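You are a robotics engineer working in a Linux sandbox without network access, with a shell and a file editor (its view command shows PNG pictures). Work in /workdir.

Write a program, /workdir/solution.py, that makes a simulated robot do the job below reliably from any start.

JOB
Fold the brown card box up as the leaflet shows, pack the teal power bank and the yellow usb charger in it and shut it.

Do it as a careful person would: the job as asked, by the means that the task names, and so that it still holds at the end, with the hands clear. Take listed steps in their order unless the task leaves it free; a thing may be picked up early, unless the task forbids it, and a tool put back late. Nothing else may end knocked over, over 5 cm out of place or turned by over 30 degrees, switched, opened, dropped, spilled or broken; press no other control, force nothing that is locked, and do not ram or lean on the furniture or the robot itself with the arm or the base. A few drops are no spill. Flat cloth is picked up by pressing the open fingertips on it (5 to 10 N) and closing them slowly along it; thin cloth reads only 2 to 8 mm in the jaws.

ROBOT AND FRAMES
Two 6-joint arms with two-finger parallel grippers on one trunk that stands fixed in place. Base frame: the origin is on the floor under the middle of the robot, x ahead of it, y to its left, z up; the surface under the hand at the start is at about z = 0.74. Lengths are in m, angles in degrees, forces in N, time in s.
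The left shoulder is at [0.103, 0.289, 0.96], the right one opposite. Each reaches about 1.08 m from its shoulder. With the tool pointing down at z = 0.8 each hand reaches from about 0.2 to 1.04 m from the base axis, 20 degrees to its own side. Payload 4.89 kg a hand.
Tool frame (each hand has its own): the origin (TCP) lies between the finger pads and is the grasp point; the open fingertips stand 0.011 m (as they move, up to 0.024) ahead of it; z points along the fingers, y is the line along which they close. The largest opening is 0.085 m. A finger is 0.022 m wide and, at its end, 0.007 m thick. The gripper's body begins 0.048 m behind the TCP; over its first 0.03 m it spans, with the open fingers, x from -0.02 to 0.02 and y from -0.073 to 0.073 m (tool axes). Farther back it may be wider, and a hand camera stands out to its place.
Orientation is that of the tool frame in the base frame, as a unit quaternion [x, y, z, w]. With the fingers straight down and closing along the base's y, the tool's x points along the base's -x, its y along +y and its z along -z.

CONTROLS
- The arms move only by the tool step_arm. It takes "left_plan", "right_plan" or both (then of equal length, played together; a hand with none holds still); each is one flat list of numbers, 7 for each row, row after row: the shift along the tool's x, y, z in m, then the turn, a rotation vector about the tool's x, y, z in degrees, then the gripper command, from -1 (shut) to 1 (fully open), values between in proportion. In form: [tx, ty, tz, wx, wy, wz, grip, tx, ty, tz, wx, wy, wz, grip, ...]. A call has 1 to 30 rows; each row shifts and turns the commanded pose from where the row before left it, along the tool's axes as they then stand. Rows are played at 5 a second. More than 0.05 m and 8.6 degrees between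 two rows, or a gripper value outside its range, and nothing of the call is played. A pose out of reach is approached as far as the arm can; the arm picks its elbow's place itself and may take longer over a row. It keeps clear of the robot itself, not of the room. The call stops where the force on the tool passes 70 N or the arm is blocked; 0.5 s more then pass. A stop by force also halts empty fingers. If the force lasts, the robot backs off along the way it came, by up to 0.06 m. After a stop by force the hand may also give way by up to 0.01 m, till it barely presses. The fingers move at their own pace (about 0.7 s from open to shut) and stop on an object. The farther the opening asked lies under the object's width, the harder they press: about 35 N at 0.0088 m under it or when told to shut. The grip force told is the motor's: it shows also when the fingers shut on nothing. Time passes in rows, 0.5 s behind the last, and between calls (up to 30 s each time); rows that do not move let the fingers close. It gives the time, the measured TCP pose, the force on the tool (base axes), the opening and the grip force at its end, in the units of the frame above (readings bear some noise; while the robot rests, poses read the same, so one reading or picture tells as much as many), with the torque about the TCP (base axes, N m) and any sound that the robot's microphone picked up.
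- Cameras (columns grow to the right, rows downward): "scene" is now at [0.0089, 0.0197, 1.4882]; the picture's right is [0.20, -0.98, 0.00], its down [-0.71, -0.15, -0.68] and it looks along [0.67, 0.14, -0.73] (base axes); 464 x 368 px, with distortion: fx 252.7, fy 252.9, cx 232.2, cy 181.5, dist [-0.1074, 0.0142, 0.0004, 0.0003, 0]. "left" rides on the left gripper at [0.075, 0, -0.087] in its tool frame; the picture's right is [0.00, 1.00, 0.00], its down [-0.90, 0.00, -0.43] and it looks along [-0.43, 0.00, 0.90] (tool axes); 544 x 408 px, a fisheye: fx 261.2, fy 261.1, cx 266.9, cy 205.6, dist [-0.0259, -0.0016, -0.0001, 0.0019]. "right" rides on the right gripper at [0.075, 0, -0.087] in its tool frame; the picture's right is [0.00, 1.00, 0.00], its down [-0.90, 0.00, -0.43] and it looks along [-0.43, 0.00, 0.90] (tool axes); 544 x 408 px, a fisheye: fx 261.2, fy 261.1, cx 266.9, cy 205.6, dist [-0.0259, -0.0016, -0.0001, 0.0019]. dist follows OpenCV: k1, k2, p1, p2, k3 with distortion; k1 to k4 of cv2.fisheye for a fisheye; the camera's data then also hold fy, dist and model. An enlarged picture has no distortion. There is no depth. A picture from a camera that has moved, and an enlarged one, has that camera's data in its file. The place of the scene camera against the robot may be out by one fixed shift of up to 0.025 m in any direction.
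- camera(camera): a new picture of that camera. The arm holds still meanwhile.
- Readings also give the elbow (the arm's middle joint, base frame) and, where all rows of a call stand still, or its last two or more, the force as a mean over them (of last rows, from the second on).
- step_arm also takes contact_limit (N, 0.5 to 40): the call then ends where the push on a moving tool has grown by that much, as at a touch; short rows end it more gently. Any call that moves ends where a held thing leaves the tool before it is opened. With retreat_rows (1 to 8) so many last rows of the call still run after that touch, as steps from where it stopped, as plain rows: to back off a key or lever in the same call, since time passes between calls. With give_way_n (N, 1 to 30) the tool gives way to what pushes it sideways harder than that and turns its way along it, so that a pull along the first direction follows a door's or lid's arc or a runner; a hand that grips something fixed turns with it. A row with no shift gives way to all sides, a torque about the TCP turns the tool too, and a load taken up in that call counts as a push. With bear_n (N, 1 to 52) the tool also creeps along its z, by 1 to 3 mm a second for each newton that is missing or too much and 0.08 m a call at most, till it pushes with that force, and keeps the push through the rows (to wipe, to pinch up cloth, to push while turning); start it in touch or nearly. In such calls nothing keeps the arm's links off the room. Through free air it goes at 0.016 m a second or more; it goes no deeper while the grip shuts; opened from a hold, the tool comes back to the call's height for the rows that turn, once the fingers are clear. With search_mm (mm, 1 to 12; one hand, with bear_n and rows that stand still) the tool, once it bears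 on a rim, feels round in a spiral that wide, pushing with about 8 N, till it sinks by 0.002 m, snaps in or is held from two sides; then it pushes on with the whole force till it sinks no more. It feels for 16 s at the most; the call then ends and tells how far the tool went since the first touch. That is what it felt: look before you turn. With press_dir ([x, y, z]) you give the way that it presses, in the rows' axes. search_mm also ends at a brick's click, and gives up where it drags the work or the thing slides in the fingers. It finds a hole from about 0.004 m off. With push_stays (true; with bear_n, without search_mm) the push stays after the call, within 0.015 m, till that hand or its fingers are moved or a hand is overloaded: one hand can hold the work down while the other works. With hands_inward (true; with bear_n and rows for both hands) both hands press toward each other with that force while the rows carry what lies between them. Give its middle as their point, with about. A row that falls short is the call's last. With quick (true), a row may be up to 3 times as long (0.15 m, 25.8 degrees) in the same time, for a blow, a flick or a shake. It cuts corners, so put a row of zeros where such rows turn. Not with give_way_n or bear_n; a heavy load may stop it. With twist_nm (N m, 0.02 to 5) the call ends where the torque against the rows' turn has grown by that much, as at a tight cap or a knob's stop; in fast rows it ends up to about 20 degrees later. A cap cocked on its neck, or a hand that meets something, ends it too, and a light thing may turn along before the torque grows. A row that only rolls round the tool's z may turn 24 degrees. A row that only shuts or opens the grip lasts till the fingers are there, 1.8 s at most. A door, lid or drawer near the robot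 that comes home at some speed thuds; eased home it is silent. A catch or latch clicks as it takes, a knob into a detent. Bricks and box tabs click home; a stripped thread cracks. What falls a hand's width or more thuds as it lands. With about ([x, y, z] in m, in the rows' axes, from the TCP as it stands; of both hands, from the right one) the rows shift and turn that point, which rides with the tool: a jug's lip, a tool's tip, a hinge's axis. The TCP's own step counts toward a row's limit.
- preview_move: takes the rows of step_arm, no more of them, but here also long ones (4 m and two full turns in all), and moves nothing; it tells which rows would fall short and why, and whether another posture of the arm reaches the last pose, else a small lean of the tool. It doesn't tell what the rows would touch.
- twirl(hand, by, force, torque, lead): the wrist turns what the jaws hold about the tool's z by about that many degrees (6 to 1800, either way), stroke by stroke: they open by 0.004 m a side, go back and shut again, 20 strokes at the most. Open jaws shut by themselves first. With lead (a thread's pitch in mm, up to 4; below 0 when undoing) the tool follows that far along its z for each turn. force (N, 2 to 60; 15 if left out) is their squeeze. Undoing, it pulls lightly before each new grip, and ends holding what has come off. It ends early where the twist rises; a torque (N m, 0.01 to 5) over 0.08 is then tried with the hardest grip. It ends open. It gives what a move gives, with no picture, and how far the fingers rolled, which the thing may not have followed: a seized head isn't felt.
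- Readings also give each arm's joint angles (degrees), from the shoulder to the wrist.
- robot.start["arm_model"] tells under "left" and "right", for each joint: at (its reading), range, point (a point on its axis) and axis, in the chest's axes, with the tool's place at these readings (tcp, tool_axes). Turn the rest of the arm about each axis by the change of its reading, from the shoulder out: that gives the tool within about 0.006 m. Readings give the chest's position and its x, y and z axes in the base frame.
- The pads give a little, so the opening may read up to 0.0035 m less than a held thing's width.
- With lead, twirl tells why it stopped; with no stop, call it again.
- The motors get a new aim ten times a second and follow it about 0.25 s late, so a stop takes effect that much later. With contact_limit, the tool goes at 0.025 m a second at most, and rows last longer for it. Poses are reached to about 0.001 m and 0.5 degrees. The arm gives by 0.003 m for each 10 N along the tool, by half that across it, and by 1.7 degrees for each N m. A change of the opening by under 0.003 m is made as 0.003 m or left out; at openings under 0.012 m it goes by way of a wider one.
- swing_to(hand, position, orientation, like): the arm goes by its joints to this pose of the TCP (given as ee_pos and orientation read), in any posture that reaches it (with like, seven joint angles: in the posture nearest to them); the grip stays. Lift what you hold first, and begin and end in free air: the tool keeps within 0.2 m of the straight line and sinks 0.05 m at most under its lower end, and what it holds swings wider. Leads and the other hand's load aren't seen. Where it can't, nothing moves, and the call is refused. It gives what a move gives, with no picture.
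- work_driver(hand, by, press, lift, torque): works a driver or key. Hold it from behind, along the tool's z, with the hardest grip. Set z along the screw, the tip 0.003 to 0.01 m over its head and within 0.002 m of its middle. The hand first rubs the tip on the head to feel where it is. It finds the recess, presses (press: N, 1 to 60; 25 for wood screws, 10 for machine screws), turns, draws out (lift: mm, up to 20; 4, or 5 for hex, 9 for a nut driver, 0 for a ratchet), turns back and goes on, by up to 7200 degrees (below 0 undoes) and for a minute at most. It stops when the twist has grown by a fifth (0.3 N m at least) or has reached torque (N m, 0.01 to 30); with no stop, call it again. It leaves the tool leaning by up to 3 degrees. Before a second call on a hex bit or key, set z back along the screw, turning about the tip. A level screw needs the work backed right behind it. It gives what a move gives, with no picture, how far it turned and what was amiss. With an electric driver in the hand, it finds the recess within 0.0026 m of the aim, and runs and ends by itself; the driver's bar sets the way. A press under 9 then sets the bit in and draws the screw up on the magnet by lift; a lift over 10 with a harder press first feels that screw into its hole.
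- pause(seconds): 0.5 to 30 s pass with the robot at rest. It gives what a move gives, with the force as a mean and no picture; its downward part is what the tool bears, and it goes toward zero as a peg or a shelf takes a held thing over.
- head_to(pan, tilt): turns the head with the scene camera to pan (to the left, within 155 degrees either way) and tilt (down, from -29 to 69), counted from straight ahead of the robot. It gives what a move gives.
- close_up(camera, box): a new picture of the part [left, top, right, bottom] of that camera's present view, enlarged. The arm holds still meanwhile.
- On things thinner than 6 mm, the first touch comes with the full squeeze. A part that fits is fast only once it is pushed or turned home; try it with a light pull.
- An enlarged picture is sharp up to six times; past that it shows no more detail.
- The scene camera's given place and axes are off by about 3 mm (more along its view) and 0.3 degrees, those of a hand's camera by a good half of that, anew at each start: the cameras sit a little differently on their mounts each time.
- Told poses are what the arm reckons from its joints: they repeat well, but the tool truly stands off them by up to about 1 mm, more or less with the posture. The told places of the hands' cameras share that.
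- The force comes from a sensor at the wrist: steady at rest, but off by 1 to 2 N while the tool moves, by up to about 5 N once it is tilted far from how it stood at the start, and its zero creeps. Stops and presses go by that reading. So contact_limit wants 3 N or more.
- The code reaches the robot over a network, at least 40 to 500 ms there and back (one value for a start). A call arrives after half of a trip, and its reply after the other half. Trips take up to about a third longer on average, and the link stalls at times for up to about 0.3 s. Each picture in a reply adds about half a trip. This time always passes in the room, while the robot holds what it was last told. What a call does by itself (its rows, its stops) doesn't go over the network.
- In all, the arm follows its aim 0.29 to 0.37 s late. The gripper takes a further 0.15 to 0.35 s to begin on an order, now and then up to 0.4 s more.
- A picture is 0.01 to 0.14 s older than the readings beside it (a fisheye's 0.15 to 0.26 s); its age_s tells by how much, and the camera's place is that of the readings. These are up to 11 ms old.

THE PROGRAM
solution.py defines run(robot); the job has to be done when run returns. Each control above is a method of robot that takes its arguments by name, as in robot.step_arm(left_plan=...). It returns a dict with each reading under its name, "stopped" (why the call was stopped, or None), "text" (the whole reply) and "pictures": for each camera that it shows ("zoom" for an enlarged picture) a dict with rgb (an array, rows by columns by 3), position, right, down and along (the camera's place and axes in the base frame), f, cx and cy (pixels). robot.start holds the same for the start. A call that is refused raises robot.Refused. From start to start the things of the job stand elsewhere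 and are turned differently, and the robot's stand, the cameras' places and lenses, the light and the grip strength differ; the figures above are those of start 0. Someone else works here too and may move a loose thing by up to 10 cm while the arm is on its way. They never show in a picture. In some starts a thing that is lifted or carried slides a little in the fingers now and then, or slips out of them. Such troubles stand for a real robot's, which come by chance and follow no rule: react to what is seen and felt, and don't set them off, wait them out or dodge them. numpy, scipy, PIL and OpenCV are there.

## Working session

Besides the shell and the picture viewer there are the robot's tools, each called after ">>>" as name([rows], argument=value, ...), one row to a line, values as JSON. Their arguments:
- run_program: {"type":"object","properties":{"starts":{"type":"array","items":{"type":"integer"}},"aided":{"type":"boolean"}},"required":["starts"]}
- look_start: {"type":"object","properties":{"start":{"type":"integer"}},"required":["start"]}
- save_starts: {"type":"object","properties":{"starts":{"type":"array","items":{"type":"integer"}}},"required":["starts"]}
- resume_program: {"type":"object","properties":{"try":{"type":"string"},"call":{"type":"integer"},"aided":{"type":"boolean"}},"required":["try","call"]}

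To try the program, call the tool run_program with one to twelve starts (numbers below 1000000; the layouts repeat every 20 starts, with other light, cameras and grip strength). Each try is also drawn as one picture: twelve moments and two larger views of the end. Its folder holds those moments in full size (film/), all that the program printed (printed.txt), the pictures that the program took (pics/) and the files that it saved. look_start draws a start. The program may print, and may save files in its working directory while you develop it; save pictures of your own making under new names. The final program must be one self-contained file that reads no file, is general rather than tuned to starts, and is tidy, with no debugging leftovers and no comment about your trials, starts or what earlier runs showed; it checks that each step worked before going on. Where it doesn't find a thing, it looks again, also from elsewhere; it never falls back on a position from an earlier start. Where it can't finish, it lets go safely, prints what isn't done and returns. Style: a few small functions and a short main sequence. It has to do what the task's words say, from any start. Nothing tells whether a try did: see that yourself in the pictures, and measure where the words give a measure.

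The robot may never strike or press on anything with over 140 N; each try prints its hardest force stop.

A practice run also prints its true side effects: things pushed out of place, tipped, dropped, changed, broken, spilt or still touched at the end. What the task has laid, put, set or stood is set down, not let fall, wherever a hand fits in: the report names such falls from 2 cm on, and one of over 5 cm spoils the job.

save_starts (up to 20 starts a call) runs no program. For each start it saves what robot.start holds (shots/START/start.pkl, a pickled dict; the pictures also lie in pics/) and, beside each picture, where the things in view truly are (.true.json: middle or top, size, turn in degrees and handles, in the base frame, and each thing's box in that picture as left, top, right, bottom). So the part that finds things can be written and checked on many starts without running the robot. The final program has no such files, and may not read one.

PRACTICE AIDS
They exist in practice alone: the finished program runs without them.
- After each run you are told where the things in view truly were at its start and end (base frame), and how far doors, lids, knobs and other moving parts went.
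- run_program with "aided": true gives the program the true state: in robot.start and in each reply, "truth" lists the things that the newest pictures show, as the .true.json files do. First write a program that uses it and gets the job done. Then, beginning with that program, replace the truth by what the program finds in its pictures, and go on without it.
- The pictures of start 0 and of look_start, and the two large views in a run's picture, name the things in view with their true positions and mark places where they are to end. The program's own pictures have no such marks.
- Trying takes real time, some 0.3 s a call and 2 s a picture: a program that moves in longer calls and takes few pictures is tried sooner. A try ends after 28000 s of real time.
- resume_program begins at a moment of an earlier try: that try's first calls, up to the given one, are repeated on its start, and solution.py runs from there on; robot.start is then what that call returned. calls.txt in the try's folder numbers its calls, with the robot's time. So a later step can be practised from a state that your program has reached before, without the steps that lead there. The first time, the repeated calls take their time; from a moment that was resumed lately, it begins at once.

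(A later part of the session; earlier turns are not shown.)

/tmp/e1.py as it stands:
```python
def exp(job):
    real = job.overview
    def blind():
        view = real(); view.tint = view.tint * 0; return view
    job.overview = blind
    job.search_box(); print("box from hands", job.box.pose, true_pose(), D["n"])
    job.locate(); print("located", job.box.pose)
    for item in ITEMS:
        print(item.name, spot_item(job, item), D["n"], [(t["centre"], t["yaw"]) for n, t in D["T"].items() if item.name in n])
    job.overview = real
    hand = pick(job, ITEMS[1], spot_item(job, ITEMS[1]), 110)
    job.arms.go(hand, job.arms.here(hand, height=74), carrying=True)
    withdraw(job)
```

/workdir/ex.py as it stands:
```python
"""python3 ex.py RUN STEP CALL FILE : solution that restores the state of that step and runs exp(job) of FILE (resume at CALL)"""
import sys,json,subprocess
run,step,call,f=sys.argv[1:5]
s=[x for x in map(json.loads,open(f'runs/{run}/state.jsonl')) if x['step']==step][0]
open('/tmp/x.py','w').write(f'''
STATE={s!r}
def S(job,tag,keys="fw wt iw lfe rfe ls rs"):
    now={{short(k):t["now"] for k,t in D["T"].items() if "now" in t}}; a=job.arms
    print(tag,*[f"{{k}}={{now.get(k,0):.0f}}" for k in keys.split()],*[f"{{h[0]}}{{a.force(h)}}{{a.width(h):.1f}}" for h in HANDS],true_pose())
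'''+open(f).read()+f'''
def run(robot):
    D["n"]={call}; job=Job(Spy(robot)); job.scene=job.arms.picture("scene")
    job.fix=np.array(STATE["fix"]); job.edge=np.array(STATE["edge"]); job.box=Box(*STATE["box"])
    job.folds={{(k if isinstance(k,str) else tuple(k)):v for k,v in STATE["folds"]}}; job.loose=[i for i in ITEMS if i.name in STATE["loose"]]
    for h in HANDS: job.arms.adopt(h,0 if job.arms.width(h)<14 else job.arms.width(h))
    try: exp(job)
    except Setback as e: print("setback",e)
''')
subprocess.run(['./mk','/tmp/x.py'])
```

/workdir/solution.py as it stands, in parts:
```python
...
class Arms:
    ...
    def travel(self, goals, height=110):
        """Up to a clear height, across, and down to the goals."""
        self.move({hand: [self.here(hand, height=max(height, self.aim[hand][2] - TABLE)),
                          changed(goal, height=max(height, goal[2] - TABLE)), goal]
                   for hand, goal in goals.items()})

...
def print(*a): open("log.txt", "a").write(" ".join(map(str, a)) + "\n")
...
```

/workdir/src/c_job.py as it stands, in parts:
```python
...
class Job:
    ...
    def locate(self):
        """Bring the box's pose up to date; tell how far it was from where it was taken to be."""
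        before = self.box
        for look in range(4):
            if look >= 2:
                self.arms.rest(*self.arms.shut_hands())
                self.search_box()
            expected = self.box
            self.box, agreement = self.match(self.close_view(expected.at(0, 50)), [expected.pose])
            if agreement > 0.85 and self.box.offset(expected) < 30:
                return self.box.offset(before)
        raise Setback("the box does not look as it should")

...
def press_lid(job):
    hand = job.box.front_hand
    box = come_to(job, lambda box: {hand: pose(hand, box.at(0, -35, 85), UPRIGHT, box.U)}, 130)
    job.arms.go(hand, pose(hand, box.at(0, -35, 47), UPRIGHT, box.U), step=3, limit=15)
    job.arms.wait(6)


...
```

```bash
cd /workdir; sed -i 's/box.at(0, -35, 47), UPRIGHT/box.at(0, -35, 50), UPRIGHT/' src/c_job.py; python3 ex.py 041_start37 make_room 22 /tmp/e1.py
```

```text
(no output)
```

>>> resume_program(try="041_start37", call=22, aided=true)

```text
start 37: the program ran to its end; ended at 87 s after 34 calls; force stops 0; side effects: none; picture: runs/043_start37/film.png
truly, at the start (base frame, m): brown card box middle [0.48, 0.123, 0.741], turned -5.0 degrees; teal power bank middle [0.411, 0.444, 0.751], turned -37.0 degrees; brown card box inside top [0.48, 0.125, 0.743], turned -5.0 degrees; yellow usb charger middle [0.556, -0.165, 0.751], turned 50.0 degrees; brown card box lid flap middle [0.502, 0.368, 0.741], turned to 0.0 degrees (shut 90.0, open 0.0); brown card box right lid wing middle [0.603, 0.284, 0.741], turned to 0.0 degrees (shut 90.0, open 0.0); brown card box lid middle [0.495, 0.291, 0.741], turned to -0.0 degrees (shut 90.0, open 0.0); brown card box right back ear middle [0.606, 0.198, 0.741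], turned to 0.0 degrees (shut 90.0, open 0.0); brown card box back wall middle [0.487, 0.21, 0.741], turned to -0.0 degrees (shut 90.0, open 0.0); brown card box left lid wing middle [0.387, 0.304, 0.741], turned to 0.0 degrees (shut 90.0, open 0.0); brown card box inner wall middle [0.467, -0.014, 0.741], turned to 0.0 degrees (shut 90.0, open 0.0); brown card box right front ear middle [0.59, 0.024, 0.741], turned to -0.0 degrees (shut 90.0, open 0.0); brown card box wall top middle [0.469, 0.011, 0.741], turned to -0.0 degrees (shut 90.0, open 0.0); brown card box front wall middle [0.472, 0.037, 0.741], turned to -0.0 degrees (shut 90.0, open 0.0); brown card box left back ear middle [0.369, 0.22, 0.741], turned to 0.0 degrees (shut 90.0, open 0.0); brown card box right side middle [0.598, 0.113, 0.741], turned to 0.0 degrees (shut 90.0, open 0.0)
truly, at the end (base frame, m): brown card box middle [0.48, 0.123, 0.741], turned -5.0 degrees; teal power bank middle [0.412, 0.445, 0.751], turned -36.0 degrees; brown card box inside top [0.48, 0.125, 0.743], turned -5.0 degrees; yellow usb charger middle [0.556, -0.165, 0.751], turned 50.0 degrees; brown card box lid flap middle [0.502, 0.368, 0.741], turned to 0.0 degrees (shut 90.0, open 0.0); brown card box left lid wing middle [0.387, 0.304, 0.741], turned to 0.0 degrees (shut 90.0, open 0.0); brown card box lid middle [0.495, 0.291, 0.741], turned to -0.0 degrees (shut 90.0, open 0.0); brown card box right lid wing middle [0.603, 0.284, 0.741], turned to 0.0 degrees (shut 90.0, open 0.0); brown card box back wall middle [0.487, 0.21, 0.741], turned to -0.0 degrees (shut 90.0, open 0.0); brown card box left back ear middle [0.369, 0.22, 0.741], turned to 0.0 degrees (shut 90.0, open 0.0); brown card box right back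 ear middle [0.606, 0.198, 0.741], turned to 0.0 degrees (shut 90.0, open 0.0); brown card box left side middle [0.361, 0.134, 0.741], turned to 0.0 degrees (shut 90.0, open 0.0); brown card box right side middle [0.598, 0.113, 0.741], turned to 0.0 degrees (shut 90.0, open 0.0); brown card box front wall middle [0.472, 0.037, 0.741], turned to -0.0 degrees (shut 90.0, open 0.0); brown card box left front ear middle [0.353, 0.045, 0.741], turned to -0.0 degrees (shut 90.0, open 0.0); brown card box inner wall middle [0.467, -0.014, 0.741], turned to 0.0 degrees (shut 90.0, open 0.0)
truly, parts that move: brown card box lid flap turns from 90 (shut) to 0 (open) degrees: 0 at the start, 0 to 0 on the way, 0 at the end; brown card box right lid wing turns from 90 (shut) to 0 (open) degrees: 0 at the start, 0 to 0 on the way, 0 at the end; brown card box lid turns from 90 (shut) to 0 (open) degrees: -0 at the start, -0 to -0 on the way, -0 at the end; brown card box right back ear turns from 90 (shut) to 0 (open) degrees: 0 at the start, 0 to 0 on the way, 0 at the end; brown card box back wall turns from 90 (shut) to 0 (open) degrees: -0 at the start, -0 to -0 on the way, -0 at the end; brown card box left lid wing turns from 90 (shut) to 0 (open) degrees: 0 at the start, 0 to 0 on the way, 0 at the end; brown card box inner wall turns from 90 (shut) to 0 (open) degrees: 0 at the start, 0 to 0 on the way, 0 at the end; brown card box right front ear turns from 90 (shut) to 0 (open) degrees: -0 at the start, -0 to -0 on the way, -0 at the end
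```

```bash
cd /workdir; cut -c1-190 runs/043_start37/log.txt; ./mk final; grep -n "#" solution.py | grep -v "# ------"; python3 - <<'P'
import ast,re,collections
s=open('/workdir/solution.py').read()
t=ast.parse(s)
names=[n.name for n in ast.walk(t) if isinstance(n,(ast.FunctionDef,ast.ClassDef))]
names+= [x.id for n in t.body if isinstance(n,ast.Assign) for tg in n.targets for x in ast.walk(tg) if isinstance(x,ast.Name)]
print([n for n in set(names) if len(re.findall(r'\b'+n+r'\b',s))<2])
print('longest functions',sorted(((n.end_lineno-n.lineno+1,n.name) for n in ast.walk(t) if isinstance(n,ast.FunctionDef)),reverse=True)[:8])
print('lines',s.count('\n'),'max width',max(map(len,s.split('\n'))))
for f in [n for n in ast.walk(t) if isinstance(n,ast.FunctionDef)]:
    st={x.id for x in ast.walk(f) if isinstance(x,ast.Name) and isinstance(x.ctx,ast.Store)}|{a.arg for a in f.args.args}
    ld={x.id for x in ast.walk(f) if isinstance(x,ast.Name) and isinstance(x.ctx,ast.Load)}
    if st-ld-{'_','self'}: print(f.name,st-ld-{'_'})
P
```

```text
box from hands [477.9 124.2  -5.4] [480. 123.  -5.] 29
located [479.1 122.5  -5.3]
charger [ 559.3 -161.8   48.2] 35 [([0.556, -0.165, 0.751], 50.0)]
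power bank [407.8 449.8 142.1] 40 [([0.411, 0.444, 0.751], -37.0)]
   [49] picked power bank 43.9
132:# A hand pose is [fingertip x, y, z, lean x, lean y, camera bearing, opening]. The lean is the
133:# tilt of the wrist away from upright; bearing 0 is toward the robot, 90 to the arm's own side.
281:# A colour is (log red/green, log blue/green) relative to the table top, and a tolerance.
317:        self.axes = spin(UP * askew)[:, :2]  # keeps the box's edges off the pixel rows
411:# Places for the box along the table's edge: how far behind the edge its middle line lies, and which
412:# point of that line faces the robot. Each keeps the working wrist clear of the shoulders.
415:WORK_AREA = mirrored((450, -50), (450, 185), (230, 290), (60, 405))  # y, and depth behind the edge
423:        self.fix = np.zeros(4)   # shift and turn that put the scene camera where it truly is
424:        self.edge = np.zeros(2)  # x of the table's near edge at y = 0, and its slope
588:    if arms.set_jaws(hand, width - 10) < width - 5:  # it lies on its side
['run']
longest functions [(35, 'tuck_flap'), (27, 'pack'), (24, 'sweep'), (23, 'blank_panels'), (22, 'pick'), (22, 'move'), (21, 'fold_ear'), (18, 'calibrate')]
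lines 1225 max width 117
come_to {'look'}
```

```bash
cd /workdir; python3 - <<'P'
s=open('src/c_job.py').read()
old='''    for look in range(4):
        job.arms.travel(goals_for(job.box), height)'''
assert old in s
open('src/c_job.py','w').write(s.replace(old,old.replace('look','_')))
P
./mk final; grep -c "truth\|Spy\|open(" solution.py; md5sum solution.py; cp solution.py old/final_v1.py
```

```text
0
3bcb6618223f7cf035638d26e90ab944  solution.py
```

>>> run_program(starts=[1000,1002,1003,1004,1006,1007,1009,1011,1012,1013,1014,1018])

```text
start 1000: the program ran to its end; ended at 963 s after 431 calls; force stops 0; side effects: none; picture: runs/044_start1000/film.png
truly, at the start (base frame, m): brown card box middle [0.668, 0.129, 0.741], turned 164.0 degrees; teal power bank middle [0.598, 0.372, 0.751], turned 9.0 degrees; brown card box inside top [0.668, 0.127, 0.743], turned 164.0 degrees; yellow usb charger middle [0.634, -0.203, 0.751], turned 85.0 degrees; brown card box right front ear middle [0.579, 0.248, 0.741], turned to -0.0 degrees (shut 90.0, open 0.0); brown card box inner wall middle [0.707, 0.261, 0.741], turned to 0.0 degrees (shut 90.0, open 0.0); brown card box wall top middle [0.7, 0.237, 0.741], turned to -0.0 degrees (shut 90.0, open 0.0); brown card box right side middle [0.554, 0.163, 0.741], turned to 0.0 degrees (shut 90.0, open 0.0); brown card box front wall middle [0.693, 0.212, 0.741], turned to -0.0 degrees (shut 90.0, open 0.0); brown card box lid flap middle [0.598, -0.106, 0.741], turned to 0.0 degrees (shut 90.0, open 0.0); brown card box right back ear middle [0.53, 0.08, 0.741], turned to 0.0 degrees (shut 90.0, open 0.0); brown card box lid middle [0.62, -0.032, 0.741], turned to -0.0 degrees (shut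 90.0, open 0.0); brown card box right lid wing middle [0.515, -0.004, 0.741], turned to 0.0 degrees (shut 90.0, open 0.0); brown card box back wall middle [0.643, 0.046, 0.741], turned to -0.0 degrees (shut 90.0, open 0.0); brown card box left front ear middle [0.808, 0.181, 0.741], turned to -0.0 degrees (shut 90.0, open 0.0); brown card box left lid wing middle [0.724, -0.066, 0.741], turned to 0.0 degrees (shut 90.0, open 0.0)
truly, at the end (base frame, m): brown card box middle [0.539, 0.054, 0.741], turned 179.0 degrees; teal power bank middle [0.567, 0.054, 0.754], turned -1.0 degrees; brown card box inside top [0.539, 0.052, 0.743], turned 179.0 degrees; yellow usb charger middle [0.488, 0.045, 0.754], turned 89.0 degrees; brown card box wall top middle [0.54, 0.115, 0.787], turned to 85.4 degrees (shut 90.0, open 0.0); brown card box front wall middle [0.54, 0.118, 0.764], turned to 89.4 degrees (shut 90.0, open 0.0); brown card box inner wall middle [0.54, 0.111, 0.765], turned to 93.6 degrees (shut 90.0, open 0.0); brown card box lid flap middle [0.54, 0.107, 0.771], turned to 87.7 degrees (shut 90.0, open 0.0); brown card box right side middle [0.443, 0.055, 0.764], turned to 90.1 degrees (shut 90.0, open 0.0); brown card box right lid wing middle [0.448, 0.051, 0.771], turned to 92.7 degrees (shut 90.0, open 0.0); brown card box lid middle [0.539, 0.047, 0.788], turned to 91.6 degrees (shut 90.0, open 0.0); brown card box left lid wing middle [0.63, 0.049, 0.771], turned to 92.7 degrees (shut 90.0, open 0.0); brown card box left side middle [0.636, 0.053, 0.764], turned to 90.0 degrees (shut 90.0, open 0.0); brown card box right back ear middle [0.467, -0.006, 0.764], turned to 89.4 degrees (shut 90.0, open 0.0); brown card box back wall middle [0.538, -0.011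, 0.764], turned to 87.1 degrees (shut 90.0, open 0.0)
truly, parts that move: brown card box right front ear turns from 90 (shut) to 0 (open) degrees: -0 at the start, -0 to 143.9 on the way, 89.6 at the end; brown card box inner wall turns from 90 (shut) to 0 (open) degrees: 0 at the start, 0 to 109.3 on the way, 93.6 at the end; brown card box wall top turns from 90 (shut) to 0 (open) degrees: -0 at the start, -0 to 98.1 on the way, 85.4 at the end; brown card box right side turns from 90 (shut) to 0 (open) degrees: 0 at the start, 0 to 132 on the way, 90.1 at the end; brown card box front wall turns from 90 (shut) to 0 (open) degrees: -0 at the start, -0 to 91.3 on the way, 89.4 at the end; brown card box lid flap turns from 90 (shut) to 0 (open) degrees: 0 at the start, 0 to 117.6 on the way, 87.7 at the end; brown card box right back ear turns from 90 (shut) to 0 (open) degrees: 0 at the start, 0 to 160.2 on the way, 89.4 at the end; brown card box lid turns from 90 (shut) to 0 (open) degrees: -0 at the start, -0 to 91.6 on the way, 91.6 at the end
The box is folded, packed and shut.

start 1002: the program ran to its end; ended at 1000 s after 430 calls; force stops 0; side effects: none; picture: runs/044_start1002/film.png
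truly, at the start (base frame, m): brown card box middle [0.596, 0.05, 0.741], turned 176.0 degrees; teal power bank middle [0.582, 0.302, 0.751], turned -12.0 degrees; brown card box inside top [0.595, 0.048, 0.743], turned 176.0 degrees; yellow usb charger middle [0.497, -0.273, 0.751], turned 12.0 degrees; brown card box lid flap middle [0.579, -0.195, 0.741], turned to 0.0 degrees (shut 90.0, open 0.0); brown card box left lid wing middle [0.692, -0.128, 0.741], turned to 0.0 degrees (shut 90.0, open 0.0); brown card box lid middle [0.584, -0.118, 0.741], turned to -0.0 degrees (shut 90.0, open 0.0); brown card box left back ear middle [0.708, -0.044, 0.741], turned to 0.0 degrees (shut 90.0, open 0.0); brown card box back wall middle [0.59, -0.037, 0.741], turned to -0.0 degrees (shut 90.0, open 0.0); brown card box right lid wing middle [0.475, -0.113, 0.741], turned to 0.0 degrees (shut 90.0, open 0.0); brown card box right back ear middle [0.471, -0.028, 0.741], turned to 0.0 degrees (shut 90.0, open 0.0); brown card box inner wall middle [0.605, 0.188, 0.741], turned to 0.0 degrees (shut 90.0, open 0.0); brown card box left side middle [0.714, 0.042, 0.741], turned to 0.0 degrees (shut 90.0, open 0.0); brown card box wall top middle [0.603, 0.162, 0.741], turned to -0.0 degrees (shut 90.0, open 0.0); brown card box right front ear middle [0.483, 0.147, 0.741], turned to -0.0 degrees (shut 90.0, open 0.0); brown card box front wall middle [0.601, 0.137, 0.741], turned to -0.0 degrees (shut 90.0, open 0.0)
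truly, at the end (base frame, m): brown card box middle [0.539, 0.055, 0.741], turned 179.0 degrees; teal power bank middle [0.566, 0.052, 0.754], turned -2.0 degrees; brown card box inside top [0.539, 0.053, 0.743], turned 179.0 degrees; yellow usb charger middle [0.484, 0.046, 0.754], turned 88.0 degrees; brown card box wall top middle [0.54, 0.116, 0.787], turned to 85.9 degrees (shut 90.0, open 0.0); brown card box front wall middle [0.54, 0.119, 0.764], turned to 89.3 degrees (shut 90.0, open 0.0); brown card box lid flap middle [0.54, 0.107, 0.773], turned to 88.4 degrees (shut 90.0, open 0.0); brown card box inner wall middle [0.54, 0.112, 0.765], turned to 93.2 degrees (shut 90.0, open 0.0); brown card box right side middle [0.442, 0.056, 0.764], turned to 90.1 degrees (shut 90.0, open 0.0); brown card box right lid wing middle [0.448, 0.052, 0.772], turned to 92.6 degrees (shut 90.0, open 0.0); brown card box lid middle [0.539, 0.047, 0.789], turned to 90.8 degrees (shut 90.0, open 0.0); brown card box left lid wing middle [0.63, 0.049, 0.772], turned to 92.6 degrees (shut 90.0, open 0.0); brown card box left side middle [0.636, 0.053, 0.764], turned to 89.5 degrees (shut 90.0, open 0.0); brown card box right back ear middle [0.467, -0.005, 0.764], turned to 89.4 degrees (shut 90.0, open 0.0); brown card box back wall middle [0.538, -0.011, 0.764], turned to 87.0 degrees (shut 90.0, open 0.0)
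truly, parts that move: brown card box lid flap turns from 90 (shut) to 0 (open) degrees: 0 at the start, 0 to 121.3 on the way, 88.4 at the end; brown card box left lid wing turns from 90 (shut) to 0 (open) degrees: 0 at the start, 0 to 156.3 on the way, 92.6 at the end; brown card box lid turns from 90 (shut) to 0 (open) degrees: -0 at the start, -0 to 90.8 on the way, 90.8 at the end; brown card box left back ear turns from 90 (shut) to 0 (open) degrees: 0 at the start, 0 to 159.5 on the way, 89.3 at the end; brown card box back wall turns from 90 (shut) to 0 (open) degrees: -0 at the start, -0.2 to 90.7 on the way, 87 at the end; brown card box right lid wing turns from 90 (shut) to 0 (open) degrees: 0 at the start, 0 to 156 on the way, 92.6 at the end; brown card box right back ear turns from 90 (shut) to 0 (open) degrees: 0 at the start, 0 to 159.9 on the way, 89.4 at the end; brown card box inner wall turns from 90 (shut) to 0 (open) degrees: 0 at the start, 0 to 108.5 on the way, 93.2 at the end
Setback in pack: it slipped out of the fingers.
The box is folded, packed and shut.

start 1003: the program ran to its end; ended at 1000 s after 397 calls; force stops 0; side effects: none; picture: runs/044_start1003/film.png
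truly, at the start (base frame, m): brown card box middle [0.491, 0.021, 0.741], turned -167.0 degrees; teal power bank middle [0.649, 0.286, 0.751], turned 117.0 degrees; brown card box inside top [0.491, 0.02, 0.743], turned -167.0 degrees; yellow usb charger middle [0.51, -0.295, 0.751], turned -13.0 degrees; brown card box lid flap middle [0.548, -0.217, 0.741], turned to 0.0 degrees (shut 90.0, open 0.0); brown card box left lid wing middle [0.636, -0.12, 0.741], turned to 0.0 degrees (shut 90.0, open 0.0); brown card box lid middle [0.53, -0.142, 0.741], turned to -0.0 degrees (shut 90.0, open 0.0); brown card box left back ear middle [0.626, -0.035, 0.741], turned to 0.0 degrees (shut 90.0, open 0.0); brown card box back wall middle [0.511, -0.063, 0.741], turned to -0.0 degrees (shut 90.0, open 0.0); brown card box right lid wing middle [0.425, -0.17, 0.741], turned to 0.0 degrees (shut 90.0, open 0.0); brown card box left front ear middle [0.586, 0.136, 0.741], turned to -0.0 degrees (shut 90.0, open 0.0); brown card box inner wall middle [0.459, 0.156, 0.741], turned to 0.0 degrees (shut 90.0, open 0.0); brown card box wall top middle [0.465, 0.131, 0.741], turned to -0.0 degrees (shut 90.0, open 0.0); brown card box front wall middle [0.471, 0.106, 0.741], turned to -0.0 degrees (shut 90.0, open 0.0); brown card box right back ear middle [0.395, -0.09, 0.741], turned to 0.0 degrees (shut 90.0, open 0.0); brown card box left side middle [0.607, 0.049, 0.741], turned to 0.0 degrees (shut 90.0, open 0.0)
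truly, at the end (base frame, m): brown card box middle [0.44, 0.057, 0.741], turned 179.0 degrees; teal power bank middle [0.46, 0.057, 0.754], turned 179.0 degrees; brown card box inside top [0.44, 0.055, 0.743], turned 179.0 degrees; yellow usb charger middle [0.386, 0.054, 0.754], turned 90.0 degrees; brown card box wall top middle [0.441, 0.118, 0.787], turned to 87.0 degrees (shut 90.0, open 0.0); brown card box front wall middle [0.441, 0.121, 0.764], turned to 89.3 degrees (shut 90.0, open 0.0); brown card box inner wall middle [0.441, 0.114, 0.765], turned to 92.1 degrees (shut 90.0, open 0.0); brown card box lid flap middle [0.441, 0.11, 0.77], turned to 87.2 degrees (shut 90.0, open 0.0); brown card box lid middle [0.44, 0.05, 0.787], turned to 92.2 degrees (shut 90.0, open 0.0); brown card box left side middle [0.537, 0.056, 0.764], turned to 90.0 degrees (shut 90.0, open 0.0); brown card box left lid wing middle [0.533, 0.051, 0.77], turned to 89.1 degrees (shut 90.0, open 0.0); brown card box right lid wing middle [0.35, 0.054, 0.77], turned to 93.8 degrees (shut 90.0, open 0.0); brown card box right side middle [0.344, 0.058, 0.764], turned to 89.6 degrees (shut 90.0, open 0.0); brown card box back wall middle [0.44, -0.008, 0.764], turned to 87.1 degrees (shut 90.0, open 0.0); brown card box left back ear middle [0.511, -0.005, 0.764], turned to 89.7 degrees (shut 90.0, open 0.0)
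truly, parts that move: brown card box lid flap turns from 90 (shut) to 0 (open) degrees: 0 at the start, 0 to 121.9 on the way, 87.2 at the end; brown card box left lid wing turns from 90 (shut) to 0 (open) degrees: 0 at the start, 0 to 149.7 on the way, 89.1 at the end; brown card box lid turns from 90 (shut) to 0 (open) degrees: -0 at the start, -0 to 92.2 on the way, 92.2 at the end; brown card box left back ear turns from 90 (shut) to 0 (open) degrees: 0 at the start, 0 to 165.1 on the way, 89.7 at the end; brown card box back wall turns from 90 (shut) to 0 (open) degrees: -0 at the start, -0.1 to 90.8 on the way, 87.1 at the end; brown card box right lid wing turns from 90 (shut) to 0 (open) degrees: 0 at the start, 0 to 157.6 on the way, 93.8 at the end; brown card box left front ear turns from 90 (shut) to 0 (open) degrees: -0 at the start, -0 to 144.9 on the way, 89.6 at the end; brown card box inner wall turns from 90 (shut) to 0 (open) degrees: 0 at the start, 0 to 107.2 on the way, 92.1 at the end
The box is folded, packed and shut.

start 1004: the program ran to its end; ended at 1096 s after 415 calls; force stops 0; side effects: none; picture: runs/044_start1004/film.png
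truly, at the start (base frame, m): brown card box middle [0.525, 0.151, 0.741], turned -164.0 degrees; teal power bank middle [0.541, 0.381, 0.751], turned -98.0 degrees; brown card box inside top [0.525, 0.149, 0.743], turned -164.0 degrees; yellow usb charger middle [0.677, -0.184, 0.751], turned 34.0 degrees; brown card box lid flap middle [0.59, -0.085, 0.741], turned to 0.0 degrees (shut 90.0, open 0.0); brown card box lid middle [0.57, -0.011, 0.741], turned to -0.0 degrees (shut 90.0, open 0.0); brown card box right lid wing middle [0.466, -0.043, 0.741], turned to 0.0 degrees (shut 90.0, open 0.0); brown card box left front ear middle [0.615, 0.269, 0.741], turned to -0.0 degrees (shut 90.0, open 0.0); brown card box back wall middle [0.548, 0.067, 0.741], turned to -0.0 degrees (shut 90.0, open 0.0); brown card box left lid wing middle [0.675, 0.015, 0.741], turned to 0.0 degrees (shut 90.0, open 0.0); brown card box right back ear middle [0.433, 0.036, 0.741], turned to 0.0 degrees (shut 90.0, open 0.0); brown card box inner wall middle [0.488, 0.284, 0.741], turned to 0.0 degrees (shut 90.0, open 0.0); brown card box wall top middle [0.494, 0.26, 0.741], turned to -0.0 degrees (shut 90.0, open 0.0); brown card box left back ear middle [0.662, 0.1, 0.741], turned to 0.0 degrees (shut 90.0, open 0.0); brown card box front wall middle [0.501, 0.235, 0.741], turned to -0.0 degrees (shut 90.0, open 0.0); brown card box left side middle [0.639, 0.183, 0.741], turned to 0.0 degrees (shut 90.0, open 0.0)
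truly, at the end (base frame, m): brown card box middle [0.44, 0.056, 0.741], turned 179.0 degrees; teal power bank middle [0.464, 0.051, 0.754], turned -2.0 degrees; brown card box inside top [0.44, 0.054, 0.743], turned 179.0 degrees; yellow usb charger middle [0.385, 0.047, 0.754], turned 89.0 degrees; brown card box wall top middle [0.442, 0.117, 0.787], turned to 86.0 degrees (shut 90.0, open 0.0); brown card box front wall middle [0.442, 0.12, 0.764], turned to 89.3 degrees (shut 90.0, open 0.0); brown card box inner wall middle [0.442, 0.113, 0.765], turned to 93.0 degrees (shut 90.0, open 0.0); brown card box lid flap middle [0.441, 0.108, 0.77], turned to 87.2 degrees (shut 90.0, open 0.0); brown card box lid middle [0.44, 0.049, 0.787], turned to 92.2 degrees (shut 90.0, open 0.0); brown card box left lid wing middle [0.532, 0.05, 0.771], turned to 92.7 degrees (shut 90.0, open 0.0); brown card box left side middle [0.537, 0.054, 0.764], turned to 89.1 degrees (shut 90.0, open 0.0); brown card box right lid wing middle [0.349, 0.053, 0.771], turned to 91.7 degrees (shut 90.0, open 0.0); brown card box right side middle [0.344, 0.058, 0.764], turned to 90.0 degrees (shut 90.0, open 0.0); brown card box back wall middle [0.439, -0.01, 0.764], turned to 87.1 degrees (shut 90.0, open 0.0); brown card box left back ear middle [0.511, -0.007, 0.764], turned to 89.3 degrees (shut 90.0, open 0.0)
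truly, parts that move: brown card box lid flap turns from 90 (shut) to 0 (open) degrees: 0 at the start, 0 to 113.6 on the way, 87.2 at the end; brown card box lid turns from 90 (shut) to 0 (open) degrees: -0 at the start, -0 to 92.2 on the way, 92.2 at the end; brown card box right lid wing turns from 90 (shut) to 0 (open) degrees: 0 at the start, 0 to 154.4 on the way, 91.7 at the end; brown card box left front ear turns from 90 (shut) to 0 (open) degrees: -0 at the start, -0 to 141.2 on the way, 89.6 at the end; brown card box back wall turns from 90 (shut) to 0 (open) degrees: -0 at the start, -0.1 to 90.8 on the way, 87.1 at the end; brown card box left lid wing turns from 90 (shut) to 0 (open) degrees: 0 at the start, 0 to 156.5 on the way, 92.7 at the end; brown card box right back ear turns from 90 (shut) to 0 (open) degrees: 0 at the start, 0 to 162.9 on the way, 89.4 at the end; brown card box inner wall turns from 90 (shut) to 0 (open) degrees: 0 at the start, 0 to 109 on the way, 93 at the end
Setback in make_room: the charger is not in the fingers.
The box is folded, packed and shut.

start 1006: the program ran to its end; ended at 956 s after 408 calls; force stops 0; side effects: none; picture: runs/044_start1006/film.png
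truly, at the start (base frame, m): brown card box middle [0.584, 0.099, 0.741], turned -32.0 degrees; teal power bank middle [0.655, 0.49, 0.751], turned 95.0 degrees; brown card box inside top [0.585, 0.1, 0.743], turned -32.0 degrees; yellow usb charger middle [0.476, -0.265, 0.751], turned 167.0 degrees; brown card box right front ear middle [0.637, -0.04, 0.741], turned to -0.0 degrees (shut 90.0, open 0.0); brown card box inner wall middle [0.511, -0.018, 0.741], turned to 0.0 degrees (shut 90.0, open 0.0); brown card box wall top middle [0.524, 0.004, 0.741], turned to -0.0 degrees (shut 90.0, open 0.0); brown card box front wall middle [0.538, 0.026, 0.741], turned to -0.0 degrees (shut 90.0, open 0.0); brown card box right side middle [0.685, 0.035, 0.741], turned to 0.0 degrees (shut 90.0, open 0.0); brown card box left lid wing middle [0.584, 0.302, 0.741], turned to 0.0 degrees (shut 90.0, open 0.0); brown card box left back ear middle [0.53, 0.235, 0.741], turned to 0.0 degrees (shut 90.0, open 0.0); brown card box right back ear middle [0.731, 0.108, 0.741], turned to 0.0 degrees (shut 90.0, open 0.0); leaflet middle [0.898, 0.062, 0.873], turned -100.0 degrees; brown card box left front ear middle [0.436, 0.087, 0.741], turned to -0.0 degrees (shut 90.0, open 0.0); brown card box left side middle [0.484, 0.163, 0.741], turned to 0.0 degrees (shut 90.0, open 0.0); brown card box lid middle [0.675, 0.241, 0.741], turned to -0.0 degrees (shut 90.0, open 0.0)
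truly, at the end (base frame, m): brown card box middle [0.489, -0.055, 0.741], turned 1.0 degrees; teal power bank middle [0.521, -0.053, 0.754], turned -178.0 degrees; brown card box inside top [0.489, -0.053, 0.743], turned 1.0 degrees; yellow usb charger middle [0.437, -0.049, 0.754], turned -89.0 degrees; brown card box wall top middle [0.49, -0.116, 0.787], turned to 88.0 degrees (shut 90.0, open 0.0); brown card box front wall middle [0.49, -0.119, 0.764], turned to 89.3 degrees (shut 90.0, open 0.0); brown card box inner wall middle [0.49, -0.112, 0.765], turned to 91.0 degrees (shut 90.0, open 0.0); brown card box lid flap middle [0.49, -0.107, 0.771], turned to 87.7 degrees (shut 90.0, open 0.0); brown card box lid middle [0.489, -0.048, 0.788], turned to 91.6 degrees (shut 90.0, open 0.0); brown card box left lid wing middle [0.398, -0.052, 0.771], turned to 92.9 degrees (shut 90.0, open 0.0); brown card box left side middle [0.393, -0.056, 0.764], turned to 89.9 degrees (shut 90.0, open 0.0); brown card box right lid wing middle [0.58, -0.05, 0.771], turned to 93.2 degrees (shut 90.0, open 0.0); brown card box right side middle [0.586, -0.054, 0.764], turned to 89.7 degrees (shut 90.0, open 0.0); brown card box back wall middle [0.488, 0.01, 0.764], turned to 87.1 degrees (shut 90.0, open 0.0); brown card box left back ear middle [0.417, 0.005, 0.764], turned to 89.4 degrees (shut 90.0, open 0.0)
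truly, parts that move: brown card box right front ear turns from 90 (shut) to 0 (open) degrees: -0 at the start, -0 to 147.7 on the way, 89.6 at the end; brown card box inner wall turns from 90 (shut) to 0 (open) degrees: 0 at the start, 0 to 109.7 on the way, 91 at the end; brown card box wall top turns from 90 (shut) to 0 (open) degrees: -0 at the start, -0 to 97.7 on the way, 88 at the end; brown card box front wall turns from 90 (shut) to 0 (open) degrees: -0 at the start, -0 to 91.3 on the way, 89.3 at the end; brown card box right side turns from 90 (shut) to 0 (open) degrees: 0 at the start, 0 to 133.1 on the way, 89.7 at the end; brown card box left lid wing turns from 90 (shut) to 0 (open) degrees: 0 at the start, 0 to 156.2 on the way, 92.9 at the end; brown card box left back ear turns from 90 (shut) to 0 (open) degrees: 0 at the start, 0 to 160.2 on the way, 89.4 at the end; brown card box right back ear turns from 90 (shut) to 0 (open) degrees: 0 at the start, 0 to 164.1 on the way, 89.4 at the end
The box is folded, packed and shut.

start 1007: the program ran to its end; ended at 1069 s after 410 calls; force stops 0; side effects: none; picture: runs/044_start1007/film.png
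truly, at the start (base frame, m): brown card box middle [0.541, -0.061, 0.741], turned 58.0 degrees; teal power bank middle [0.489, 0.3, 0.751], turned 134.0 degrees; brown card box inside top [0.539, -0.06, 0.743], turned 58.0 degrees; yellow usb charger middle [0.398, -0.309, 0.751], turned 118.0 degrees; brown card box right back ear middle [0.529, 0.085, 0.741], turned to 0.0 degrees (shut 90.0, open 0.0); brown card box right lid wing middle [0.452, 0.121, 0.741], turned to 0.0 degrees (shut 90.0, open 0.0); brown card box right side middle [0.603, 0.04, 0.741], turned to 0.0 degrees (shut 90.0, open 0.0); brown card box back wall middle [0.467, -0.016, 0.741], turned to -0.0 degrees (shut 90.0, open 0.0); brown card box lid middle [0.397, 0.027, 0.741], turned to -0.0 degrees (shut 90.0, open 0.0); brown card box right front ear middle [0.679, -0.007, 0.741], turned to -0.0 degrees (shut 90.0, open 0.0); brown card box lid flap middle [0.332, 0.067, 0.741], turned to 0.0 degrees (shut 90.0, open 0.0); brown card box left front ear middle [0.554, -0.209, 0.741], turned to -0.0 degrees (shut 90.0, open 0.0); leaflet middle [0.842, -0.153, 0.873], turned -89.0 degrees; brown card box inner wall middle [0.658, -0.134, 0.741], turned to 0.0 degrees (shut 90.0, open 0.0); brown card box wall top middle [0.637, -0.12, 0.741], turned to -0.0 degrees (shut 90.0, open 0.0); brown card box front wall middle [0.614, -0.107, 0.741], turned to -0.0 degrees (shut 90.0, open 0.0)
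truly, at the end (base frame, m): brown card box middle [0.389, -0.06, 0.741], turned 0.0 degrees; teal power bank middle [0.415, -0.062, 0.754], turned -179.0 degrees; brown card box inside top [0.389, -0.058, 0.743], turned 0.0 degrees; yellow usb charger middle [0.334, -0.067, 0.754], turned 90.0 degrees; brown card box wall top middle [0.389, -0.121, 0.787], turned to 87.7 degrees (shut 90.0, open 0.0); brown card box front wall middle [0.389, -0.124, 0.764], turned to 89.3 degrees (shut 90.0, open 0.0); brown card box inner wall middle [0.389, -0.117, 0.765], turned to 91.4 degrees (shut 90.0, open 0.0); brown card box lid flap middle [0.389, -0.112, 0.772], turned to 88.1 degrees (shut 90.0, open 0.0); brown card box lid middle [0.389, -0.052, 0.788], turned to 91.2 degrees (shut 90.0, open 0.0); brown card box right lid wing middle [0.481, -0.055, 0.772], turned to 91.4 degrees (shut 90.0, open 0.0); brown card box right side middle [0.486, -0.059, 0.764], turned to 89.1 degrees (shut 90.0, open 0.0); brown card box left lid wing middle [0.298, -0.056, 0.772], turned to 92.1 degrees (shut 90.0, open 0.0); brown card box left side middle [0.293, -0.06, 0.764], turned to 90.1 degrees (shut 90.0, open 0.0); brown card box right back ear middle [0.461, 0.002, 0.764], turned to 89.3 degrees (shut 90.0, open 0.0); brown card box back wall middle [0.389, 0.006, 0.764], turned to 87.0 degrees (shut 90.0, open 0.0)
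truly, parts that move: brown card box right back ear turns from 90 (shut) to 0 (open) degrees: 0 at the start, 0 to 160.3 on the way, 89.3 at the end; brown card box right lid wing turns from 90 (shut) to 0 (open) degrees: 0 at the start, 0 to 153.8 on the way, 91.4 at the end; brown card box right side turns from 90 (shut) to 0 (open) degrees: 0 at the start, 0 to 132.8 on the way, 89.1 at the end; brown card box back wall turns from 90 (shut) to 0 (open) degrees: -0 at the start, -0.1 to 90.7 on the way, 87 at the end; brown card box lid turns from 90 (shut) to 0 (open) degrees: -0 at the start, -0 to 91.2 on the way, 91.2 at the end; brown card box right front ear turns from 90 (shut) to 0 (open) degrees: -0 at the start, -0 to 143.1 on the way, 89.6 at the end; brown card box lid flap turns from 90 (shut) to 0 (open) degrees: 0 at the start, 0 to 121.5 on the way, 88.1 at the end; brown card box left front ear turns from 90 (shut) to 0 (open) degrees: -0 at the start, -0 to 148.6 on the way, 89.6 at the end
The box is folded, packed and shut.

start 1009: the program ran to its end; ended at 1137 s after 452 calls; force stops 0; side effects: none; picture: runs/044_start1009/film.png
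truly, at the start (base frame, m): brown card box middle [0.646, -0.103, 0.741], turned -142.0 degrees; teal power bank middle [0.548, 0.226, 0.751], turned -135.0 degrees; brown card box inside top [0.647, -0.104, 0.743], turned -142.0 degrees; yellow usb charger middle [0.545, -0.323, 0.751], turned -7.0 degrees; brown card box right lid wing middle [0.665, -0.304, 0.741], turned to 0.0 degrees (shut 90.0, open 0.0); brown card box right back ear middle [0.605, -0.244, 0.741], turned to 0.0 degrees (shut 90.0, open 0.0); brown card box inner wall middle [0.562, 0.007, 0.741], turned to 0.0 degrees (shut 90.0, open 0.0); brown card box wall top middle [0.577, -0.014, 0.741], turned to -0.0 degrees (shut 90.0, open 0.0); brown card box front wall middle [0.593, -0.034, 0.741], turned to -0.0 degrees (shut 90.0, open 0.0); brown card box left front ear middle [0.686, 0.041, 0.741], turned to -0.0 degrees (shut 90.0, open 0.0); brown card box right side middle [0.552, -0.176, 0.741], turned to 0.0 degrees (shut 90.0, open 0.0); brown card box lid middle [0.749, -0.236, 0.741], turned to -0.0 degrees (shut 90.0, open 0.0); brown card box lid flap middle [0.796, -0.297, 0.741], turned to 0.0 degrees (shut 90.0, open 0.0); brown card box back wall middle [0.699, -0.171, 0.741], turned to -0.0 degrees (shut 90.0, open 0.0); brown card box right front ear middle [0.497, -0.105, 0.741], turned to -0.0 degrees (shut 90.0, open 0.0); brown card box left side middle [0.741, -0.03, 0.741], turned to 0.0 degrees (shut 90.0, open 0.0)
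truly, at the end (base frame, m): brown card box middle [0.54, 0.053, 0.741], turned 180.0 degrees; teal power bank middle [0.569, 0.049, 0.754], turned 179.0 degrees; brown card box inside top [0.54, 0.051, 0.743], turned 180.0 degrees; yellow usb charger middle [0.485, 0.045, 0.754], turned 89.0 degrees; brown card box wall top middle [0.541, 0.114, 0.787], turned to 89.4 degrees (shut 90.0, open 0.0); brown card box front wall middle [0.541, 0.118, 0.764], turned to 89.3 degrees (shut 90.0, open 0.0); brown card box inner wall middle [0.541, 0.11, 0.764], turned to 89.7 degrees (shut 90.0, open 0.0); brown card box lid flap middle [0.541, 0.106, 0.771], turned to 87.6 degrees (shut 90.0, open 0.0); brown card box right side middle [0.444, 0.054, 0.764], turned to 89.7 degrees (shut 90.0, open 0.0); brown card box right lid wing middle [0.449, 0.05, 0.771], turned to 92.3 degrees (shut 90.0, open 0.0); brown card box lid middle [0.54, 0.046, 0.788], turned to 91.8 degrees (shut 90.0, open 0.0); brown card box left lid wing middle [0.632, 0.048, 0.771], turned to 91.3 degrees (shut 90.0, open 0.0); brown card box left side middle [0.637, 0.052, 0.764], turned to 89.1 degrees (shut 90.0, open 0.0); brown card box right back ear middle [0.469, -0.007, 0.764], turned to 89.4 degrees (shut 90.0, open 0.0); brown card box back wall middle [0.54, -0.012, 0.764], turned to 87.1 degrees (shut 90.0, open 0.0)
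truly, parts that move: brown card box right lid wing turns from 90 (shut) to 0 (open) degrees: 0 at the start, 0 to 155.6 on the way, 92.3 at the end; brown card box right back ear turns from 90 (shut) to 0 (open) degrees: 0 at the start, 0 to 156.5 on the way, 89.4 at the end; brown card box inner wall turns from 90 (shut) to 0 (open) degrees: 0 at the start, 0 to 108.8 on the way, 89.7 at the end; brown card box wall top turns from 90 (shut) to 0 (open) degrees: -0 at the start, -0 to 98.4 on the way, 89.4 at the end; brown card box front wall turns from 90 (shut) to 0 (open) degrees: -0 at the start, -0 to 91.3 on the way, 89.3 at the end; brown card box left front ear turns from 90 (shut) to 0 (open) degrees: -0 at the start, -0 to 141.5 on the way, 89.6 at the end; brown card box right side turns from 90 (shut) to 0 (open) degrees: 0 at the start, 0 to 129.7 on the way, 89.7 at the end; brown card box lid turns from 90 (shut) to 0 (open) degrees: -0 at the start, -0 to 91.8 on the way, 91.8 at the end
Setback in pack: it slipped out of the fingers.
Setback in pack: it slipped out of the fingers.
The box is folded, packed and shut.

start 1011: the program ran to its end; ended at 1006 s after 407 calls; force stops 0; side effects: none; picture: runs/044_start1011/film.png
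truly, at the start (base frame, m): brown card box middle [0.542, -0.112, 0.741], turned 2.0 degrees; teal power bank middle [0.481, 0.274, 0.751], turned 1.0 degrees; brown card box inside top [0.542, -0.11, 0.743], turned 2.0 degrees; yellow usb charger middle [0.454, -0.372, 0.751], turned 1.0 degrees; brown card box inner wall middle [0.546, -0.25, 0.741], turned to 0.0 degrees (shut 90.0, open 0.0); brown card box wall top middle [0.545, -0.225, 0.741], turned to -0.0 degrees (shut 90.0, open 0.0); brown card box front wall middle [0.545, -0.199, 0.741], turned to -0.0 degrees (shut 90.0, open 0.0); brown card box left front ear middle [0.426, -0.205, 0.741], turned to -0.0 degrees (shut 90.0, open 0.0); brown card box right front ear middle [0.664, -0.197, 0.741], turned to -0.0 degrees (shut 90.0, open 0.0); brown card box lid flap middle [0.534, 0.133, 0.741], turned to 0.0 degrees (shut 90.0, open 0.0); brown card box right lid wing middle [0.645, 0.062, 0.741], turned to 0.0 degrees (shut 90.0, open 0.0); brown card box lid middle [0.536, 0.056, 0.741], turned to -0.0 degrees (shut 90.0, open 0.0); brown card box left side middle [0.423, -0.116, 0.741], turned to 0.0 degrees (shut 90.0, open 0.0); brown card box right side middle [0.661, -0.108, 0.741], turned to 0.0 degrees (shut 90.0, open 0.0); brown card box right back ear middle [0.658, -0.022, 0.741], turned to 0.0 degrees (shut 90.0, open 0.0); brown card box back wall middle [0.539, -0.025, 0.741], turned to -0.0 degrees (shut 90.0, open 0.0)
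truly, at the end (base frame, m): brown card box middle [0.442, -0.057, 0.741], turned 1.0 degrees; teal power bank middle [0.465, -0.056, 0.754], turned 1.0 degrees; brown card box inside top [0.442, -0.055, 0.743], turned 1.0 degrees; yellow usb charger middle [0.387, -0.066, 0.754], turned 91.0 degrees; brown card box wall top middle [0.443, -0.118, 0.787], turned to 88.3 degrees (shut 90.0, open 0.0); brown card box front wall middle [0.443, -0.121, 0.764], turned to 89.3 degrees (shut 90.0, open 0.0); brown card box inner wall middle [0.443, -0.114, 0.765], turned to 90.8 degrees (shut 90.0, open 0.0); brown card box lid flap middle [0.442, -0.11, 0.771], turned to 87.7 degrees (shut 90.0, open 0.0); brown card box lid middle [0.442, -0.05, 0.788], turned to 91.7 degrees (shut 90.0, open 0.0); brown card box right lid wing middle [0.533, -0.052, 0.771], turned to 93.4 degrees (shut 90.0, open 0.0); brown card box right side middle [0.539, -0.056, 0.764], turned to 89.1 degrees (shut 90.0, open 0.0); brown card box left lid wing middle [0.351, -0.054, 0.771], turned to 93.2 degrees (shut 90.0, open 0.0); brown card box left side middle [0.345, -0.058, 0.764], turned to 90.0 degrees (shut 90.0, open 0.0); brown card box back wall middle [0.441, 0.008, 0.764], turned to 87.1 degrees (shut 90.0, open 0.0); brown card box right back ear middle [0.513, 0.005, 0.764], turned to 89.3 degrees (shut 90.0, open 0.0)
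truly, parts that move: brown card box inner wall turns from 90 (shut) to 0 (open) degrees: 0 at the start, 0 to 109.8 on the way, 90.8 at the end; brown card box wall top turns from 90 (shut) to 0 (open) degrees: -0 at the start, -0 to 97.7 on the way, 88.3 at the end; brown card box front wall turns from 90 (shut) to 0 (open) degrees: -0 at the start, -0 to 91.3 on the way, 89.3 at the end; brown card box left front ear turns from 90 (shut) to 0 (open) degrees: -0 at the start, -0 to 138.9 on the way, 89.6 at the end; brown card box right front ear turns from 90 (shut) to 0 (open) degrees: -0 at the start, -0 to 142.3 on the way, 89.6 at the end; brown card box lid flap turns from 90 (shut) to 0 (open) degrees: 0 at the start, 0 to 117.1 on the way, 87.7 at the end; brown card box right lid wing turns from 90 (shut) to 0 (open) degrees: 0 at the start, 0 to 157 on the way, 93.4 at the end; brown card box lid turns from 90 (shut) to 0 (open) degrees: -0 at the start, -0 to 91.7 on the way, 91.7 at the end
The box is folded, packed and shut.

start 1012: the program ran to its end; ended at 1081 s after 427 calls; force stops 0; side effects: none; picture: runs/044_start1012/film.png
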